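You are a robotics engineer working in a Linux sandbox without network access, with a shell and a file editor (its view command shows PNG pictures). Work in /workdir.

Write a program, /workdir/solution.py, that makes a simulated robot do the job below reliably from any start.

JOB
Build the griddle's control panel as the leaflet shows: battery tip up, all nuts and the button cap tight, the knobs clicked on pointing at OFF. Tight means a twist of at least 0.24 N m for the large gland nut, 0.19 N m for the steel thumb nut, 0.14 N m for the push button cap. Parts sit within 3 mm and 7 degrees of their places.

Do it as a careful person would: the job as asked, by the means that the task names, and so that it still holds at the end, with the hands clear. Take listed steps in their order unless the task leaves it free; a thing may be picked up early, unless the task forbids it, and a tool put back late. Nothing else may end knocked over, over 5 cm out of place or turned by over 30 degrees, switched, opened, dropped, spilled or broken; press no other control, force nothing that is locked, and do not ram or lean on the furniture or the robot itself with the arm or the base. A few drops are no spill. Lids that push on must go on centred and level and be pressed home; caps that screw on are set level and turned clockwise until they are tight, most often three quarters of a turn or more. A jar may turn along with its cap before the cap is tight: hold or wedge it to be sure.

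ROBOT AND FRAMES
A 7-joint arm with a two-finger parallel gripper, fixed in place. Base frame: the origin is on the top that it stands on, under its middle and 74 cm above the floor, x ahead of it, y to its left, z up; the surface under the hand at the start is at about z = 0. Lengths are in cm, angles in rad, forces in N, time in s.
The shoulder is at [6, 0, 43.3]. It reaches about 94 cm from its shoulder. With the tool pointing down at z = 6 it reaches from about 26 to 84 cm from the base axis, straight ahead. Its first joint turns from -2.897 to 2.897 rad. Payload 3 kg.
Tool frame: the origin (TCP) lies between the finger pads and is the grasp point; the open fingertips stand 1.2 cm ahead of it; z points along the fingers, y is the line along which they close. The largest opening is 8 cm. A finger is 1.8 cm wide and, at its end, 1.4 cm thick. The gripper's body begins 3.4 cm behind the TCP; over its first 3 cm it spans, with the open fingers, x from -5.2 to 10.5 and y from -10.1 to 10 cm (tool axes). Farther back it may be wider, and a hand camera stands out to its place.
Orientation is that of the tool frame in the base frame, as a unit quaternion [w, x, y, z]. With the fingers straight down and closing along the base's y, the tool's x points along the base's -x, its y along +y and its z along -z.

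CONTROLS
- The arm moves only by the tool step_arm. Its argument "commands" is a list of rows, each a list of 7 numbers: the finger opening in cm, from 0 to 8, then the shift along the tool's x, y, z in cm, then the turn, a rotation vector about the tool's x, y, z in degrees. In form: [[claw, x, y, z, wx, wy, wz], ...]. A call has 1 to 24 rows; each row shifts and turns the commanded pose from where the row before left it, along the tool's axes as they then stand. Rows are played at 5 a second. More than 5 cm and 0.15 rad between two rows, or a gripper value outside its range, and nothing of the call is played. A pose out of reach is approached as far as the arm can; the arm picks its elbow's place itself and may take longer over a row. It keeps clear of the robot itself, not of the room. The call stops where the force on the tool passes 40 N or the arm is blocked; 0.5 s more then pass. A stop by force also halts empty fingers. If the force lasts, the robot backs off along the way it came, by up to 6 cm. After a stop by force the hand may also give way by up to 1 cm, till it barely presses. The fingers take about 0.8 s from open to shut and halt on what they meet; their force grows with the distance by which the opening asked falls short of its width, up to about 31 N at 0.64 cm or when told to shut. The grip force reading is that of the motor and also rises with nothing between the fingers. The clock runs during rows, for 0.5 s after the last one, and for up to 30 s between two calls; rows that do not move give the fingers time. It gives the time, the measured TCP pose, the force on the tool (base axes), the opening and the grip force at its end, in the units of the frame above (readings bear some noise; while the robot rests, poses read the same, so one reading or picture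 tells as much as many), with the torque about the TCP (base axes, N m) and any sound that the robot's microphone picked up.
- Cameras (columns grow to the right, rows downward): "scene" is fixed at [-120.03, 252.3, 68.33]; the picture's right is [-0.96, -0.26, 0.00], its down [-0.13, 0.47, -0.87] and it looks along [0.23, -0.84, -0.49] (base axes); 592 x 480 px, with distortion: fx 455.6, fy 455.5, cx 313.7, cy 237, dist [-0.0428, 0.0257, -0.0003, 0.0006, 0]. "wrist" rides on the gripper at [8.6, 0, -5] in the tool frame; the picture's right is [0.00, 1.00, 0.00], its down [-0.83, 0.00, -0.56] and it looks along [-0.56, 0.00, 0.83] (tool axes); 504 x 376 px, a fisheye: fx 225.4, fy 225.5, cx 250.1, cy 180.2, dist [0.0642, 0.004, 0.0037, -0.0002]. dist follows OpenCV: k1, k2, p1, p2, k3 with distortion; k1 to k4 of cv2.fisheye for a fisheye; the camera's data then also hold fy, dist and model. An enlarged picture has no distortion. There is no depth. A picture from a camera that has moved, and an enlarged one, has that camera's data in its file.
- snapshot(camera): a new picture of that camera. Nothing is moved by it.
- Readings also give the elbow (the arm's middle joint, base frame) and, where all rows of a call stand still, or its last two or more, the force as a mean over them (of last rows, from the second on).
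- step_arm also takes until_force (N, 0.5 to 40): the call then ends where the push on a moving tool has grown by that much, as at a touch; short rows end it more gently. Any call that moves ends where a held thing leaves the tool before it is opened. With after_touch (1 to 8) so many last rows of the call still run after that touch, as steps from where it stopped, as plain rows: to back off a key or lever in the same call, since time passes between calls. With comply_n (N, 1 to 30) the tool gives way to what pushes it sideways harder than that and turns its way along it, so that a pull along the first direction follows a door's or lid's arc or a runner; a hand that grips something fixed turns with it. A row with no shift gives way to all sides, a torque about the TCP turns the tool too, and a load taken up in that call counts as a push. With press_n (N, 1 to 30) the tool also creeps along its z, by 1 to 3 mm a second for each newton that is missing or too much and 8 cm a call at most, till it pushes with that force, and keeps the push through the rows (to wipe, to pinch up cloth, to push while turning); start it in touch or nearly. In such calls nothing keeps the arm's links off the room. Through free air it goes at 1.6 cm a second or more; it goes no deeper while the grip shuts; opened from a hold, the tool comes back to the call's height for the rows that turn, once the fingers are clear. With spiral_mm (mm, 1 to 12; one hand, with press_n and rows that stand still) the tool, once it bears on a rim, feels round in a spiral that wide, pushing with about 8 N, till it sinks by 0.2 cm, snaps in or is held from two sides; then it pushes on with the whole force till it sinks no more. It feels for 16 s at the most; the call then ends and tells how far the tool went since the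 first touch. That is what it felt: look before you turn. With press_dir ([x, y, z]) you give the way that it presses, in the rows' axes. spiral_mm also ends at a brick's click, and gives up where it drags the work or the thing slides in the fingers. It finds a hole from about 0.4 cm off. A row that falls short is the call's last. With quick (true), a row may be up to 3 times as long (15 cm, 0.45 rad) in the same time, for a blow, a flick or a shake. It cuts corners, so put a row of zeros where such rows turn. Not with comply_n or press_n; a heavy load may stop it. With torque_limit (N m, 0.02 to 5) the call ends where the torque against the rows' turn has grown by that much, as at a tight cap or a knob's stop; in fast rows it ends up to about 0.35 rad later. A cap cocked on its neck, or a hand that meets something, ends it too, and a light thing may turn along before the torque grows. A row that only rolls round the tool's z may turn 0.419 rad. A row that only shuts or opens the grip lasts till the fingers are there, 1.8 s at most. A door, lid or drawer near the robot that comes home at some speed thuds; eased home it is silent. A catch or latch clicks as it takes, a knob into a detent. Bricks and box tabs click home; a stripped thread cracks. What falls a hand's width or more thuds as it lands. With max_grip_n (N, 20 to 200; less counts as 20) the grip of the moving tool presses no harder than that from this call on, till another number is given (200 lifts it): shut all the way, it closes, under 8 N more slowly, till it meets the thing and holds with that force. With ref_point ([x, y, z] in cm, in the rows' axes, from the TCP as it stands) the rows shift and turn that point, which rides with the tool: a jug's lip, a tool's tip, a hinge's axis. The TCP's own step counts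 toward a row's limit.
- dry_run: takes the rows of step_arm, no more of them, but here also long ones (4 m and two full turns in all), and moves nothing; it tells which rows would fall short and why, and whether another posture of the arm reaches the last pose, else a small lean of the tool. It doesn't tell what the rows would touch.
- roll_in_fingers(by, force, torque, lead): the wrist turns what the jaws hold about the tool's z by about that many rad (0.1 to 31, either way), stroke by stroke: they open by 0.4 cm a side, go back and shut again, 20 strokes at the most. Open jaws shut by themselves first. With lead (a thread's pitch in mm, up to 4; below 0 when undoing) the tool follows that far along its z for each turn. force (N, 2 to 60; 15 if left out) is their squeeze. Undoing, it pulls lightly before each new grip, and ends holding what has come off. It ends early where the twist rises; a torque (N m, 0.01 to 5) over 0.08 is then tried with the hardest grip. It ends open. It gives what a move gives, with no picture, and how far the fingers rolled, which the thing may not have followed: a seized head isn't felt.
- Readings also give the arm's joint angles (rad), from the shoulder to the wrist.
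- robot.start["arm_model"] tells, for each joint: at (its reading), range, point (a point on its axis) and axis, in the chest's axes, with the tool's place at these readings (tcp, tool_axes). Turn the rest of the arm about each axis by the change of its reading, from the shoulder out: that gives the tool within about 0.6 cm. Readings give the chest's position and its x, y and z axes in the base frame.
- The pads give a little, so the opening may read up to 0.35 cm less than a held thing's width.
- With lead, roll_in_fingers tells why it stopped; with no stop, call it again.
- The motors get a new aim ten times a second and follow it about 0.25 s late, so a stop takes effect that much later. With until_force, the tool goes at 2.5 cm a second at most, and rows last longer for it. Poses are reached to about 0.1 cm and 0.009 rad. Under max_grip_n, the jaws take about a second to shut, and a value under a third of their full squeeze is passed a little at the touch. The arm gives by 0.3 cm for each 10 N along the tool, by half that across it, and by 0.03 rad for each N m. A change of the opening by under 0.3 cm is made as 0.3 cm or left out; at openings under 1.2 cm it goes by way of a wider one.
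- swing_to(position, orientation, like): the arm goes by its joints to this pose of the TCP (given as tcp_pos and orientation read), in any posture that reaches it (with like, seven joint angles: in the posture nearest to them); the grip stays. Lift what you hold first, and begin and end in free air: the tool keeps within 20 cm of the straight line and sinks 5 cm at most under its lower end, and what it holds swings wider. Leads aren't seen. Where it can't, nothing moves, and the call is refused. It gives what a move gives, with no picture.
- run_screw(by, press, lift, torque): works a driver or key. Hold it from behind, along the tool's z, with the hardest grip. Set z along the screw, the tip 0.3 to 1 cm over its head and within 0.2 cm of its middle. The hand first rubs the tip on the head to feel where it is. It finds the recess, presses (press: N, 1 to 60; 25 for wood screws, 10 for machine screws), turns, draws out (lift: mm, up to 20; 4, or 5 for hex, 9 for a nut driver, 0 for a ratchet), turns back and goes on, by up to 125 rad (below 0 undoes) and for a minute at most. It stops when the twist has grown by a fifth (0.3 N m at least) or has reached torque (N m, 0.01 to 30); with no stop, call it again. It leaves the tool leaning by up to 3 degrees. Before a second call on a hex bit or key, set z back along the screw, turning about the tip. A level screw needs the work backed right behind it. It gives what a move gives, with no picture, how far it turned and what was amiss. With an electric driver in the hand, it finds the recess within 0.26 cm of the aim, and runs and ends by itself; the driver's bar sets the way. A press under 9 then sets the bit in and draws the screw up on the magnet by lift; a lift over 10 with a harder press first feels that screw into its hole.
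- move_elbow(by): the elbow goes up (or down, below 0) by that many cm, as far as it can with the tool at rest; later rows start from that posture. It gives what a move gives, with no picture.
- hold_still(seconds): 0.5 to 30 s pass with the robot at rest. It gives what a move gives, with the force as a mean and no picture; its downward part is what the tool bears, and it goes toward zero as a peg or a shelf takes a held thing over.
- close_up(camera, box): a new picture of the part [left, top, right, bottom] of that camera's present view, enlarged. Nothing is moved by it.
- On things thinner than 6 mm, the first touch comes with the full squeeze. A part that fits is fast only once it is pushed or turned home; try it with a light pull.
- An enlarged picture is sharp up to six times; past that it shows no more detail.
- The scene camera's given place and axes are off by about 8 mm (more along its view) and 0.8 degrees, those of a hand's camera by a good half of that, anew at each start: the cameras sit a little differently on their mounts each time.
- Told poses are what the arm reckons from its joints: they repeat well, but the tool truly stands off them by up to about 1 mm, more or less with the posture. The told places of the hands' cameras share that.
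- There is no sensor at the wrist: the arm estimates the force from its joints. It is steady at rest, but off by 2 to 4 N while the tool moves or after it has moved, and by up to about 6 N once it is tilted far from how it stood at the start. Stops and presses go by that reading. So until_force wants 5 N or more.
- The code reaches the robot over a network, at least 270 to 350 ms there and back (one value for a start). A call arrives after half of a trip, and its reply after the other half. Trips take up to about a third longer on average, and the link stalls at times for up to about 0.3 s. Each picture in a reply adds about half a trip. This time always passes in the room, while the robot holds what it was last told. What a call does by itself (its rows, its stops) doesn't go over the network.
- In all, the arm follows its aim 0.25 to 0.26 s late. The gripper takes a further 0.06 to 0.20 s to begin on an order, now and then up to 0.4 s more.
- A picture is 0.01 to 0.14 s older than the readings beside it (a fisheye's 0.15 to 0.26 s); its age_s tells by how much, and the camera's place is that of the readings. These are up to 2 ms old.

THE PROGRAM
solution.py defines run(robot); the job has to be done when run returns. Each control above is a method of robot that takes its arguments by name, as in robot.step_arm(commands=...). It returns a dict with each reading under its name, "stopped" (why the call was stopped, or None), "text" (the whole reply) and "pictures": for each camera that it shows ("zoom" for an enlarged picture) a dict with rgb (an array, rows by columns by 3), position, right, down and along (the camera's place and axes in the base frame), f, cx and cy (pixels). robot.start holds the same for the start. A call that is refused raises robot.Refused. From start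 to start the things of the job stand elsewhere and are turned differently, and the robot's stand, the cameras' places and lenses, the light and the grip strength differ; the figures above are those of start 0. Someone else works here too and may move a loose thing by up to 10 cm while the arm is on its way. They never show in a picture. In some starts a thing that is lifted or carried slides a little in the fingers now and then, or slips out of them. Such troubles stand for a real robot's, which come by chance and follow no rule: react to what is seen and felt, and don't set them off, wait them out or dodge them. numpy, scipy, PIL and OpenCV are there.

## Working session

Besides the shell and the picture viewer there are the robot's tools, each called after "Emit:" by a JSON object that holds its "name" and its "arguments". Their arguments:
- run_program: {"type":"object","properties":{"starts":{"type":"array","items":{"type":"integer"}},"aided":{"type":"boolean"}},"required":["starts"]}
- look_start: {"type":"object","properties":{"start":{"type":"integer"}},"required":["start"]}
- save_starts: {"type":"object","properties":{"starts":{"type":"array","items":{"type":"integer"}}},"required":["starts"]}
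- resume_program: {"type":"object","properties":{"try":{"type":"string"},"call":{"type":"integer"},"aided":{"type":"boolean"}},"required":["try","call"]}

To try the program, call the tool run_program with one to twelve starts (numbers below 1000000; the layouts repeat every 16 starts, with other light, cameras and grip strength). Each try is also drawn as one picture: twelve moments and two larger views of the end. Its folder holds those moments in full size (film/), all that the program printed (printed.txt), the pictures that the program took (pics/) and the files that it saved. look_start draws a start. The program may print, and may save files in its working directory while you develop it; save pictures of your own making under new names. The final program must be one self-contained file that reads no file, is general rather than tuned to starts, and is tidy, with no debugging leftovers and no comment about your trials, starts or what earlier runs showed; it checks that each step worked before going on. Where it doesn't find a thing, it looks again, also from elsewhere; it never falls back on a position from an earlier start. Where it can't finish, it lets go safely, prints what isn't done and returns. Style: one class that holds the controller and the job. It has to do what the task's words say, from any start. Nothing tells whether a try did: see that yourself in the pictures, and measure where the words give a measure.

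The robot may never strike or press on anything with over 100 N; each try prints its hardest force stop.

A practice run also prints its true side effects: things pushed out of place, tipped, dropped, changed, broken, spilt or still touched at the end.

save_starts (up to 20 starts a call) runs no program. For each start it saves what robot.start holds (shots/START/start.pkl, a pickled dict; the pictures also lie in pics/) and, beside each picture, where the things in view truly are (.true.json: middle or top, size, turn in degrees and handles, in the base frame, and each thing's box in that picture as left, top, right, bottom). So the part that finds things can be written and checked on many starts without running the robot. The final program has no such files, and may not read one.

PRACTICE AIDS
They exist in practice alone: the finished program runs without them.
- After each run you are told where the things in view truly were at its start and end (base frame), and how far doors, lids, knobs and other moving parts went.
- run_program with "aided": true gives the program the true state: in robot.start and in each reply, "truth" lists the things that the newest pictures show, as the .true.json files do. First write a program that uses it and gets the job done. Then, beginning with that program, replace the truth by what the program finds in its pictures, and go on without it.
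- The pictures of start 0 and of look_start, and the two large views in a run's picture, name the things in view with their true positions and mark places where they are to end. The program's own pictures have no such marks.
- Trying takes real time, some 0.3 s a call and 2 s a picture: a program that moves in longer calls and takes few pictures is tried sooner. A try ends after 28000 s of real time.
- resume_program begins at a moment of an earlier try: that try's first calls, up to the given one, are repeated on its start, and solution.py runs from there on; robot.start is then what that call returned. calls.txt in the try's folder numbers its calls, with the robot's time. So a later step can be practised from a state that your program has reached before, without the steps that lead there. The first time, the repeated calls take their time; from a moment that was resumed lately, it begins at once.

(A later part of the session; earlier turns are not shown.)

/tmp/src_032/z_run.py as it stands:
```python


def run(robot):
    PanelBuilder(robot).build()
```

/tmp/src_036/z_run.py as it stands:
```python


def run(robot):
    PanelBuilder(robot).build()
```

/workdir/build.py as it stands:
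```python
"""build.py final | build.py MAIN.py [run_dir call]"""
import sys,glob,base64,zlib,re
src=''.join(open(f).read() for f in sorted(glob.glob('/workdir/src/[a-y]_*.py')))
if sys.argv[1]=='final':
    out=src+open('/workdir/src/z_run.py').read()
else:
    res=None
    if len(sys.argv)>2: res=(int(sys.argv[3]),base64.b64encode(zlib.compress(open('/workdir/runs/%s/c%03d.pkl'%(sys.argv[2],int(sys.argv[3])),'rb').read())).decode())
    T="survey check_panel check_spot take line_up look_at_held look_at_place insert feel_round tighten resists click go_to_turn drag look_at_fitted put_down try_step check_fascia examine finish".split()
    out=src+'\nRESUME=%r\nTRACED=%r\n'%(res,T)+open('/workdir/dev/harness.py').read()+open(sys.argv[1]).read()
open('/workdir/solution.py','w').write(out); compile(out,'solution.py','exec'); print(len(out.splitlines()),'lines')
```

Emit:
{"name": "run_program", "arguments": {"starts": [108,109,110,111,112,113,114,115]}}

```text
start 108: the program ran to its end; ended at 1235 s after 589 calls; force stops 0; side effects: none; picture: runs/036_start108/film.png
truly, at the start (base frame, cm): gas manifold middle [31.2, -2.3, 4.0], turned -134.0 degrees; black fascia panel middle [43.4, -14.2, 0.7], turned -135.0 degrees; brass valve spindle middle [66.7, 12.9, 4.1], turned -135.0 degrees; white seal bush middle [67.4, 16.6, 1.2], turned 154.0 degrees; chrome bezel middle [15.8, -22.8, 1.2], turned -133.0 degrees; brass valve spindle middle [58.2, 4.3, 4.1], turned -135.0 degrees; white seal bush middle [54.9, 8.2, 1.2], turned 177.0 degrees; chrome bezel middle [11.5, -29.4, 1.2], turned -109.0 degrees; red igniter battery middle [60.1, 16.6, 2.9], turned -100.0 degrees; large gland nut middle [57.8, 22.3, 1.3], turned -16.0 degrees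; steel thumb nut middle [10.6, -18.1, 1.2], turned -75.0 degrees; burner knob middle [23.7, -25.0, 1.8], turned 160.0 degrees; large gland nut middle [47.5, 17.0, 1.3], turned -135.0 degrees; burner knob middle [16.1, -35.3, 1.8], turned -133.0 degrees; control panel leaflet middle [53.8, -25.5, 13.3], turned -137.0 degrees
truly, at the end (base frame, cm): gas manifold middle [31.1, -2.3, 4.0], turned -133.0 degrees; black fascia panel middle [31.0, -2.1, 6.0], turned -133.0 degrees; chrome bezel middle [30.9, -2.0, 6.8], turned -72.0 degrees; chrome bezel middle [26.0, -7.4, 6.8], turned -48.0 degrees; steel thumb nut middle [40.2, 7.7, 7.4], turned 4.0 degrees; burner knob middle [30.9, -2.1, 9.3], turned -135.0 degrees; steel thumb nut middle [21.6, -11.9, 7.4], turned -111.0 degrees; burner knob middle [26.0, -7.4, 9.3], turned -133.0 degrees; push button cap middle [36.3, 3.5, 8.1], turned -11.0 degrees; control panel leaflet middle [53.8, -25.5, 13.3], turned -137.0 degrees; valve part tray middle [56.4, 14.5, 0.8], turned -135.0 degrees; camp grill firebox middle [29.2, 0.2, -11.4], turned -135.0 degrees; knob tray middle [13.1, -26.4, 0.7], turned -133.0 degrees
The control panel is built.
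 spi:38 spi:34 bus(2):67 bus:38 nut:106 nut:100 bat:33 fas(2):100 nut:142 nut:184 cap:89 bez:35 bez:37 kno:50 kno:52 | calls 578 time 1235 cpu 134

start 109: the program ran to its end; ended at 1408 s after 708 calls; force stops 0; side effects: none; picture: runs/036_start109/film.png
truly, at the start (base frame, cm): gas manifold middle [23.5, 11.6, 4.0], turned -90.0 degrees; black fascia panel middle [39.8, 10.9, 0.7], turned -88.0 degrees; brass valve spindle middle [38.0, 46.0, 4.1], turned -90.0 degrees; white seal bush middle [41.4, 39.9, 1.2], turned -154.0 degrees; chrome bezel middle [29.5, -14.2, 1.2], turned -92.0 degrees; brass valve spindle middle [38.0, 34.0, 4.1], turned -90.0 degrees; white seal bush middle [26.2, 31.4, 1.2], turned -81.0 degrees; chrome bezel middle [29.2, -23.2, 1.2], turned -92.0 degrees; red igniter battery middle [38.0, 40.0, 2.9], turned -90.0 degrees; large gland nut middle [21.1, 46.7, 1.3], turned 80.0 degrees; steel thumb nut middle [21.3, -11.9, 1.2], turned -92.0 degrees; burner knob middle [37.2, -12.8, 1.8], turned -74.0 degrees; large gland nut middle [23.0, 38.2, 1.3], turned 114.0 degrees; steel thumb nut middle [21.1, -18.1, 1.2], turned -92.0 degrees; burner knob middle [35.9, -26.8, 1.8], turned 34.0 degrees; push button cap middle [23.1, -24.9, 1.6], turned 115.0 degrees
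truly, at the end (base frame, cm): gas manifold middle [23.6, 11.4, 4.0], turned -90.0 degrees; black fascia panel middle [23.3, 11.4, 6.0], turned -90.0 degrees; chrome bezel middle [23.3, 11.3, 6.8], turned -19.0 degrees; chrome bezel middle [23.3, 4.2, 6.8], turned 149.0 degrees; steel thumb nut middle [23.3, 24.9, 7.4], turned -73.0 degrees; burner knob middle [23.3, 11.4, 9.3], turned -93.0 degrees; steel thumb nut middle [23.3, -2.1, 7.4], turned -32.0 degrees; burner knob middle [23.3, 4.2, 9.3], turned -89.0 degrees; push button cap middle [23.3, 19.2, 8.1], turned -125.0 degrees; control panel leaflet middle [55.7, 0.6, 13.3], turned -91.0 degrees; valve part tray middle [29.5, 40.0, 0.8], turned -90.0 degrees; knob tray middle [29.9, -18.7, 0.7], turned -92.0 degrees
The control panel is built.
 spi:33 spi:34 bus:38 bus:38 nut:173 nut:155 bat:37 fas(3):145 nut:140 nut:212 cap:85 bez:37 bez:38 kno:49 kno(2):77 | calls 698 time 1407 cpu 140

start 110: the program ran to its end; ended at 1398 s after 685 calls; force stops 0; side effects: none; picture: runs/036_start110/film.png
truly, at the start (base frame, cm): gas manifold middle [28.5, -6.7, 4.0], turned -128.0 degrees; black fascia panel middle [38.2, -18.4, 0.7], turned -130.0 degrees; brass valve spindle middle [62.9, 9.2, 4.1], turned -135.0 degrees; white seal bush middle [57.7, 20.0, 1.2], turned 66.0 degrees; chrome bezel middle [16.6, -27.2, 1.2], turned -28.0 degrees; brass valve spindle middle [54.4, 0.7, 4.1], turned -135.0 degrees; white seal bush middle [48.5, -1.8, 0.8], turned 97.0 degrees; chrome bezel middle [6.9, -33.9, 1.2], turned -138.0 degrees; red igniter battery middle [58.7, 5.0, 2.9], turned -135.0 degrees; large gland nut middle [52.6, 18.1, 1.3], turned 150.0 degrees; steel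 thumb nut middle [12.0, -22.6, 1.2], turned 156.0 degrees; burner knob middle [19.4, -34.3, 1.8], turned -138.0 degrees; large gland nut middle [40.9, 12.8, 1.3], turned 14.0 degrees; steel thumb nut middle [8.1, -26.0, 1.2], turned -5.0 degrees; burner knob middle [14.4, -40.3, 1.8], turned 90.0 degrees; push button cap middle [0.5, -30.5, 1.6], turned -171.0 degrees
truly, at the end (base frame, cm): gas manifold middle [28.4, -6.7, 4.0], turned -129.0 degrees; black fascia panel middle [28.2, -6.5, 6.0], turned -129.0 degrees; chrome bezel middle [28.2, -6.5, 6.8], turned 8.0 degrees; chrome bezel middle [23.7, -12.2, 6.8], turned 138.0 degrees; steel thumb nut middle [36.7, 4.0, 7.4], turned -150.0 degrees; burner knob middle [28.2, -6.6, 9.3], turned -129.0 degrees; steel thumb nut middle [19.7, -17.1, 7.4], turned 35.0 degrees; burner knob middle [23.7, -12.2, 9.3], turned -130.0 degrees; push button cap middle [33.1, -0.5, 8.1], turned -123.0 degrees; control panel leaflet middle [51.5, -28.6, 13.3], turned -135.0 degrees; valve part tray middle [52.7, 11.0, 0.8], turned -135.0 degrees; knob tray middle [10.6, -31.2, 0.7], turned -138.0 degrees
SLIP 143 [40.97 12.69  9.18]
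SLIP 226 [44.3  -6.53 13.09]
SLIP 428 [  8.1  -26.04  11.99]
The control panel is built.
 spi:33 spi:34 bus:39 bus:37 nut(2):164 nut(2):160 bat:33 fas(2):114 nut:156 nut(2):177 cap(2):146 bez:34 bez:41 kno:50 kno:52 | calls 658 time 1397 cpu 163

start 111: the program ran to its end; ended at 1274 s after 620 calls; force stops 0; side effects: none; picture: runs/036_start111/film.png
truly, at the start (base frame, cm): gas manifold middle [32.3, -3.2, 4.0], turned -139.0 degrees; black fascia panel middle [41.1, -12.8, 0.7], turned -135.0 degrees; brass valve spindle middle [66.7, 12.3, 4.1], turned -134.0 degrees; white seal bush middle [64.9, 6.2, 1.2], turned 42.0 degrees; brass valve spindle middle [58.3, 3.7, 4.1], turned -134.0 degrees; white seal bush middle [55.2, 15.1, 1.2], turned 149.0 degrees; red igniter battery middle [60.8, 6.0, 2.9], turned 81.0 degrees; large gland nut middle [48.2, 22.0, 1.3], turned -69.0 degrees; burner knob middle [22.8, -30.5, 1.8], turned -135.0 degrees; large gland nut middle [44.5, 14.5, 1.3], turned 164.0 degrees; valve part tray middle [56.4, 13.9, 0.8], turned -134.0 degrees; control panel leaflet middle [49.6, -29.6, 13.3], turned -133.0 degrees; long wind guard middle [61.7, 12.6, -11.7], turned -135.0 degrees
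truly, at the end (base frame, cm): gas manifold middle [32.3, -3.1, 4.0], turned -139.0 degrees; black fascia panel middle [32.2, -2.9, 6.0], turned -139.0 degrees; chrome bezel middle [32.2, -2.9, 6.9], turned -97.0 degrees; chrome bezel middle [26.7, -7.6, 6.9], turned 19.0 degrees; steel thumb nut middle [21.9, -11.7, 7.4], turned -82.0 degrees; burner knob middle [32.2, -2.9, 9.3], turned -140.0 degrees; steel thumb nut middle [42.4, 5.9, 7.4], turned -165.0 degrees; burner knob middle [26.7, -7.6, 9.3], turned -139.0 degrees; push button cap middle [38.1, 2.2, 8.1], turned 70.0 degrees; control panel leaflet middle [49.6, -29.6, 13.3], turned -133.0 degrees; valve part tray middle [56.4, 14.0, 0.8], turned -134.0 degrees; camp grill firebox middle [29.2, 0.2, -11.4], turned -135.0 degrees; knob tray middle [13.8, -27.9, 0.7], turned -135.0 degrees
The control panel is built.
 spi:34 spi:35 bus:41 bus:37 nut:112 nut:120 bat:30 fas(2):69 nut(2):186 nut:187 cap:117 bez:36 bez:36 kno:49 kno:52 | calls 609 time 1273 cpu 111

start 112: the program ran to its end; ended at 1445 s after 742 calls; force stops 0; side effects: none; picture: runs/036_start112/film.png
truly, at the start (base frame, cm): gas manifold middle [24.1, 14.9, 4.0], turned -96.0 degrees; black fascia panel middle [37.7, 14.5, 0.7], turned -85.0 degrees; brass valve spindle middle [38.0, 51.0, 4.1], turned -90.0 degrees; white seal bush middle [21.6, 53.7, 1.2], turned -47.0 degrees; chrome bezel middle [27.5, -8.8, 1.2], turned -137.0 degrees; brass valve spindle middle [38.0, 39.0, 4.1], turned -90.0 degrees; white seal bush middle [24.5, 42.9, 1.2], turned -113.0 degrees; chrome bezel middle [32.3, -21.0, 1.2], turned -78.0 degrees; red igniter battery middle [38.0, 45.0, 2.9], turned -90.0 degrees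; large gland nut middle [28.0, 51.2, 1.3], turned -85.0 degrees; steel thumb nut middle [21.3, -8.2, 1.2], turned -90.0 degrees; burner knob middle [34.3, -6.1, 1.8], turned -110.0 degrees; large gland nut middle [19.3, 41.4, 1.3], turned -24.0 degrees; steel thumb nut middle [21.2, -14.4, 1.2], turned -90.0 degrees; burner knob middle [40.6, -23.0, 1.8], turned 11.0 degrees; valve part tray middle [29.5, 45.0, 0.8], turned -90.0 degrees
truly, at the end (base frame, cm): gas manifold middle [24.2, 14.7, 4.0], turned -96.0 degrees; black fascia panel middle [24.0, 14.7, 6.0], turned -96.0 degrees; chrome bezel middle [24.0, 14.8, 6.8], turned -38.0 degrees; chrome bezel middle [23.2, 7.6, 6.8], turned -159.0 degrees; steel thumb nut middle [22.5, 1.3, 7.4], turned 95.0 degrees; burner knob middle [24.0, 14.8, 9.3], turned -97.0 degrees; steel thumb nut middle [25.4, 28.2, 7.4], turned 17.0 degrees; burner knob middle [23.2, 7.6, 9.3], turned -97.0 degrees; push button cap middle [24.8, 22.5, 8.1], turned 38.0 degrees; control panel leaflet middle [55.4, 14.3, 13.3], turned -89.0 degrees; valve part tray middle [29.5, 44.9, 0.8], turned -90.0 degrees; knob tray middle [30.0, -14.7, 0.7], turned -90.0 degrees
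The control panel is built.
 spi:35 spi:34 bus:40 bus:37 nut:140 nut:169 bat:42 fas(2):92 nut(2):190 nut:242 cap:127 bez:36 bez:37 kno:51 kno:48 | calls 722 time 1444 cpu 126

start 113: the program ran to its end; ended at 1249 s after 622 calls; force stops 0; side effects: none; picture: runs/036_start113/film.png
truly, at the start (base frame, cm): gas manifold middle [24.1, 25.6, 4.0], turned -80.0 degrees; black fascia panel middle [37.3, 25.0, 0.7], turned -92.0 degrees; brass valve spindle middle [38.0, 61.0, 4.1], turned -90.0 degrees; white seal bush middle [17.7, 55.3, 1.2], turned 140.0 degrees; chrome bezel middle [30.9, -1.4, 1.2], turned -23.0 degrees; brass valve spindle middle [38.0, 49.0, 4.1], turned -90.0 degrees; white seal bush middle [29.1, 46.9, 1.2], turned 44.0 degrees; chrome bezel middle [29.0, -9.5, 1.2], turned -90.0 degrees; red igniter battery middle [38.0, 55.0, 2.9], turned -90.0 degrees; large gland nut middle [22.4, 62.9, 1.3], turned -33.0 degrees; burner knob middle [37.7, -0.5, 1.8], turned -90.0 degrees; large gland nut middle [21.9, 47.3, 1.3], turned -30.0 degrees; burner knob middle [39.2, -13.5, 1.8], turned 3.0 degrees; push button cap middle [22.5, -13.8, 1.6], turned -161.0 degrees; valve part tray middle [29.5, 55.0, 0.8], turned -90.0 degrees
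truly, at the end (base frame, cm): gas manifold middle [24.1, 25.5, 4.0], turned -81.0 degrees; black fascia panel middle [23.9, 25.5, 6.0], turned -81.0 degrees; chrome bezel middle [23.8, 25.5, 6.8], turned 31.0 degrees; chrome bezel middle [24.9, 18.3, 6.8], turned -21.0 degrees; steel thumb nut middle [21.8, 38.8, 7.4], turned 111.0 degrees; burner knob middle [23.8, 25.5, 9.3], turned -80.0 degrees; steel thumb nut middle [25.9, 12.1, 7.4], turned 10.0 degrees; burner knob middle [24.9, 18.4, 9.3], turned -81.0 degrees; push button cap middle [22.7, 33.2, 8.1], turned 58.0 degrees; valve part tray middle [29.5, 54.9, 0.8], turned -90.0 degrees; control panel leaflet middle [56.4, 27.0, 13.3], turned -89.0 degrees; knob tray middle [29.5, -5.0, 0.7], turned -90.0 degrees
The control panel is built.
 spi:35 spi:38 bus:43 bus:48 nut:155 nut:126 bat:29 fas:43 nut:150 nut:145 cap:94 bez:38 bez:40 kno:54 kno:51 | calls 593 time 1248 cpu 99

start 114: the program ran to its end; ended at 1312 s after 632 calls; force stops 0; side effects: none; picture: runs/036_start114/film.png
truly, at the start (base frame, cm): gas manifold middle [37.7, 4.9, 4.0], turned -154.0 degrees; black fascia panel middle [50.6, -5.5, 0.7], turned -132.0 degrees; brass valve spindle middle [73.5, 19.8, 4.1], turned -135.0 degrees; white seal bush middle [67.0, 31.7, 1.2], turned -82.0 degrees; chrome bezel middle [22.5, -17.3, 1.2], turned 32.0 degrees; brass valve spindle middle [65.0, 11.3, 4.1], turned -135.0 degrees; white seal bush middle [52.5, 24.0, 1.2], turned -19.0 degrees; red igniter battery middle [70.0, 8.2, 2.5], turned 44.0 degrees; large gland nut middle [59.5, 33.3, 1.3], turned -16.0 degrees; steel thumb nut middle [19.6, -10.0, 1.2], turned -134.0 degrees; burner knob middle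 [28.5, -23.2, 1.8], turned 44.0 degrees; large gland nut middle [54.7, 19.8, 1.3], turned -55.0 degrees; valve part tray middle [63.3, 21.6, 0.8], turned -135.0 degrees
truly, at the end (base frame, cm): gas manifold middle [37.7, 4.8, 4.0], turned -154.0 degrees; black fascia panel middle [37.6, 5.0, 6.0], turned -154.0 degrees; chrome bezel middle [37.6, 5.0, 6.9], turned 42.0 degrees; chrome bezel middle [31.2, 1.9, 6.9], turned 75.0 degrees; steel thumb nut middle [49.8, 10.8, 7.4], turned 4.0 degrees; burner knob middle [37.6, 5.0, 9.3], turned -156.0 degrees; steel thumb nut middle [25.4, -0.8, 7.4], turned 134.0 degrees; burner knob middle [31.1, 1.9, 9.3], turned -154.0 degrees; push button cap middle [44.7, 8.3, 8.1], turned 14.0 degrees; control panel leaflet middle [57.9, -21.6, 13.3], turned -135.0 degrees; knob tray middle [21.4, -20.8, 0.7], turned -134.0 degrees; valve part tray middle [63.2, 21.5, 0.8], turned -135.0 degrees
The control panel is built.
 spi:37 spi:38 bus:41 bus:43 nut:105 nut:107 bat:34 fas(2):94 nut:142 nut(2):237 cap:82 bez:39 bez:40 kno:71 kno:53 | calls 621 time 1312 cpu 139

start 115: the program ran to its end; ended at 1452 s after 739 calls; force stops 0; side effects: none; picture: runs/036_start115/film.png
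truly, at the start (base frame, cm): gas manifold middle [30.9, -2.3, 4.0], turned -139.0 degrees; black fascia panel middle [42.5, -13.8, 0.7], turned -140.0 degrees; brass valve spindle middle [66.5, 12.7, 4.1], turned -135.0 degrees; white seal bush middle [58.1, 21.1, 1.2], turned -19.0 degrees; brass valve spindle middle [58.0, 4.2, 4.1], turned -135.0 degrees; white seal bush middle [57.2, 12.2, 1.2], turned -10.0 degrees; red igniter battery middle [64.3, 6.6, 2.9], turned -72.0 degrees; large gland nut middle [52.8, 24.5, 1.3], turned -180.0 degrees; large gland nut middle [47.4, 17.0, 1.3], turned -135.0 degrees; valve part tray middle [56.2, 14.5, 0.8], turned -135.0 degrees; small cooking plate middle [52.4, 21.8, -13.6], turned -135.0 degrees; small grease cup middle [35.9, 26.0, -13.3], turned -135.0 degrees; camp grill plate tray middle [51.6, 22.6, -14.4], turned -135.0 degrees; camp grill knob middle [49.1, 39.2, -13.7], turned -135.0 degrees; long wind guard middle [61.7, 12.6, -11.7], turned -135.0 degrees
truly, at the end (base frame, cm): gas manifold middle [30.9, -2.5, 4.0], turned -138.0 degrees; black fascia panel middle [30.7, -2.3, 6.0], turned -138.0 degrees; chrome bezel middle [30.7, -2.2, 6.9], turned -148.0 degrees; chrome bezel middle [25.4, -7.0, 6.8], turned -49.0 degrees; steel thumb nut middle [40.8, 6.7, 7.4], turned 30.0 degrees; burner knob middle [30.8, -2.3, 9.3], turned -138.0 degrees; steel thumb nut middle [20.7, -11.3, 7.4], turned 42.0 degrees; burner knob middle [25.4, -7.1, 9.3], turned -139.0 degrees; push button cap middle [36.6, 2.9, 8.1], turned -3.0 degrees; control panel leaflet middle [52.6, -26.4, 13.3], turned -133.0 degrees; valve part tray middle [56.2, 14.5, 0.8], turned -135.0 degrees; camp grill firebox middle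 [29.2, 0.2, -11.4], turned -135.0 degrees; knob tray middle [13.8, -27.9, 0.7], turned -135.0 degrees
SLIP 350 [ 38.08 -13.1   14.76]
SLIP 367 [ 37.82 -12.95  11.96]
SLIP 690 [ 21.43 -32.96  13.05]
The control panel is built.
 spi:32 spi:33 bus:39 bus:38 nut:112 nut:164 bat:32 fas(2):110 nut(3):216 nut:237 cap:95 bez:36 bez:37 kno:53 kno(2):89 | calls 727 time 1452 cpu 154
```

```bash
cd /workdir && diff -r src /tmp/src_036 && echo same; python build.py final && wc -l solution.py && python dev/unused.py; grep -n "^class \|^def \|^import\|^from" solution.py; grep -n "open(\|pickle\|truth\|imwrite\|\.save(" solution.py | head; grep -n "#" solution.py | wc -l
```

```text
same
2006 lines
2006 solution.py
never read set()
never set set()
6:from collections import namedtuple
7:from functools import lru_cache
8:from itertools import islice, product
10:import cv2
11:import numpy as np
12:from scipy.optimize import least_squares
13:from scipy.spatial.transform import Rotation
40:def rot_z(angle):
46:def rot_y(angle):
52:def tool_down(yaw, lean=0.0):
57:def unit(v):
61:def wrap(angle):
65:def box_points(low, high, step):
72:def distance_to(solid, points):
82:def grid(reach, step):
88:def heading(vector):
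92:def turned_by(rotation_vector):
96:def cylinder(foot, radius, height, axes=LEVEL):
100:def block(thing, low, high):
112:def lathe(*profile):
116:def placed(shape, x, y=0.0, z=0.0):
122:def lifted(edges, z):
126:def frame(x0, x1, y0, y1, z0, z1=None):
245:def middle_of(thing):
249:class Failure(Exception):
253:class Slip(Exception):
257:class PanelBuilder:
2005:def run(robot):
27
```

```bash
cd /workdir && grep -n "#" solution.py; sed -n 1,38p solution.py; grep -n -i "trial\|start [0-9]\|earlier run\|debug\|TODO" solution.py; cp solution.py /tmp/solution_final_037.py; md5sum solution.py
```

```text
19:# The arm, with all joints at zero: shoulder, then the steps to elbow, wrist and TCP.
27:# A solid is a box with rounded sides (a cylinder where it is all rounding), or only its wall.
106:# A shape is what the camera looks for: turned profiles at (x, y), and straight edges.
107:# A profile lists (radius, height) corners and runs round the material.
108:# What lies under its floor, or behind the profiles of its cover, does not show.
158:# Places along the manifold's x axis, which points away from the igniter.
176:# How free a fit is to shift and turn a thing, along and about the thing's own axes.
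181:# A tint is a range that brightness, redness or blueness keeps to at a (radius, height) on a
182:# part. They are logarithms, taken against the trays' cardboard.
186:# A part has a radius where it is held, and heights of the TCP over its foot to hold it at. Its
187:# tints show where it stands upright, its hues however it lies. Fallen, it is held at its waist.
218:# Groups of (leans, shifts off the part's middle) for the hand, the plainest first.
224:# A step puts a part on the manifold at x. Its foot meets the panel at the height mouth, cannot
225:# fall off any more under the height caught, and is home at the height seat. A part with a
226:# torque is screwed there.
272:    # ------------------------------------------------------------------ kinematics
342:    # ------------------------------------------------------------------ clearance
428:    # ------------------------------------------------------------------ motion
540:    # ------------------------------------------------------------------ pictures
607:    # ------------------------------------------------------------------ outlines
770:    # ------------------------------------------------------------------ what stands where
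870:    # ------------------------------------------------------------------ looking
1126:    # ------------------------------------------------------------------ looking for a fallen part
1323:    # ------------------------------------------------------------------ taking a part
1656:    # ------------------------------------------------------------------ bringing it to its place
1759:    # ------------------------------------------------------------------ fitting it
1935:    # ------------------------------------------------------------------ the job
"""Builds the griddle's control panel with one arm and its wrist camera.

Lengths are in cm, angles in rad, forces in N and torques in N m. A pose is a pair of
position and rotation matrix in the base frame.
"""
from collections import namedtuple
from functools import lru_cache
from itertools import islice, product

import cv2
import numpy as np
from scipy.optimize import least_squares
from scipy.spatial.transform import Rotation

UP = np.array([0.0, 0.0, 1.0])
FLAT = np.array([1.0, 1.0, 0.0])
LEVEL = np.eye(3)

# The arm, with all joints at zero: shoulder, then the steps to elbow, wrist and TCP.
SHOULDER = np.array([6.0, 0.0, 43.3])
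UPPER_ARM = np.array([8.25, 0.0, 31.6])
FOREARM = np.array([-8.25, 0.0, 38.4])
WRIST_TO_TCP = np.array([-8.8, 0.0, 20.7])
FINGER_TIP = 1.2
SHUT = 0.4

# A solid is a box with rounded sides (a cylinder where it is all rounding), or only its wall.
Solid = namedtuple("Solid", "centre half radius axes wall", defaults=(0.0, LEVEL, np.inf))
STAND = (
    Solid((-5.0, 4.35, 8.35), (19.9, 17.7, 2.0)),
    Solid((0.0, 0.0, 3.0), (0.0, 0.0, 4.0), 13.0),
    Solid((6.0, 0.0, 30.0), (0.0, 0.0, 20.0), 10.2),
)
TABLE = Solid((0.0, 0.0, -50.0), (200.0, 200.0, 50.0))
TABLE_ENDS, TABLE_FRONT = 56.0, -28.0
CLUTTER_TOP = 8.8
CLUTTER = Solid((0.0, 0.0, 0.0), (200.0, 200.0, CLUTTER_TOP))

3f5430f1f605d7f26c22d1f5a68fd5be  solution.py
```

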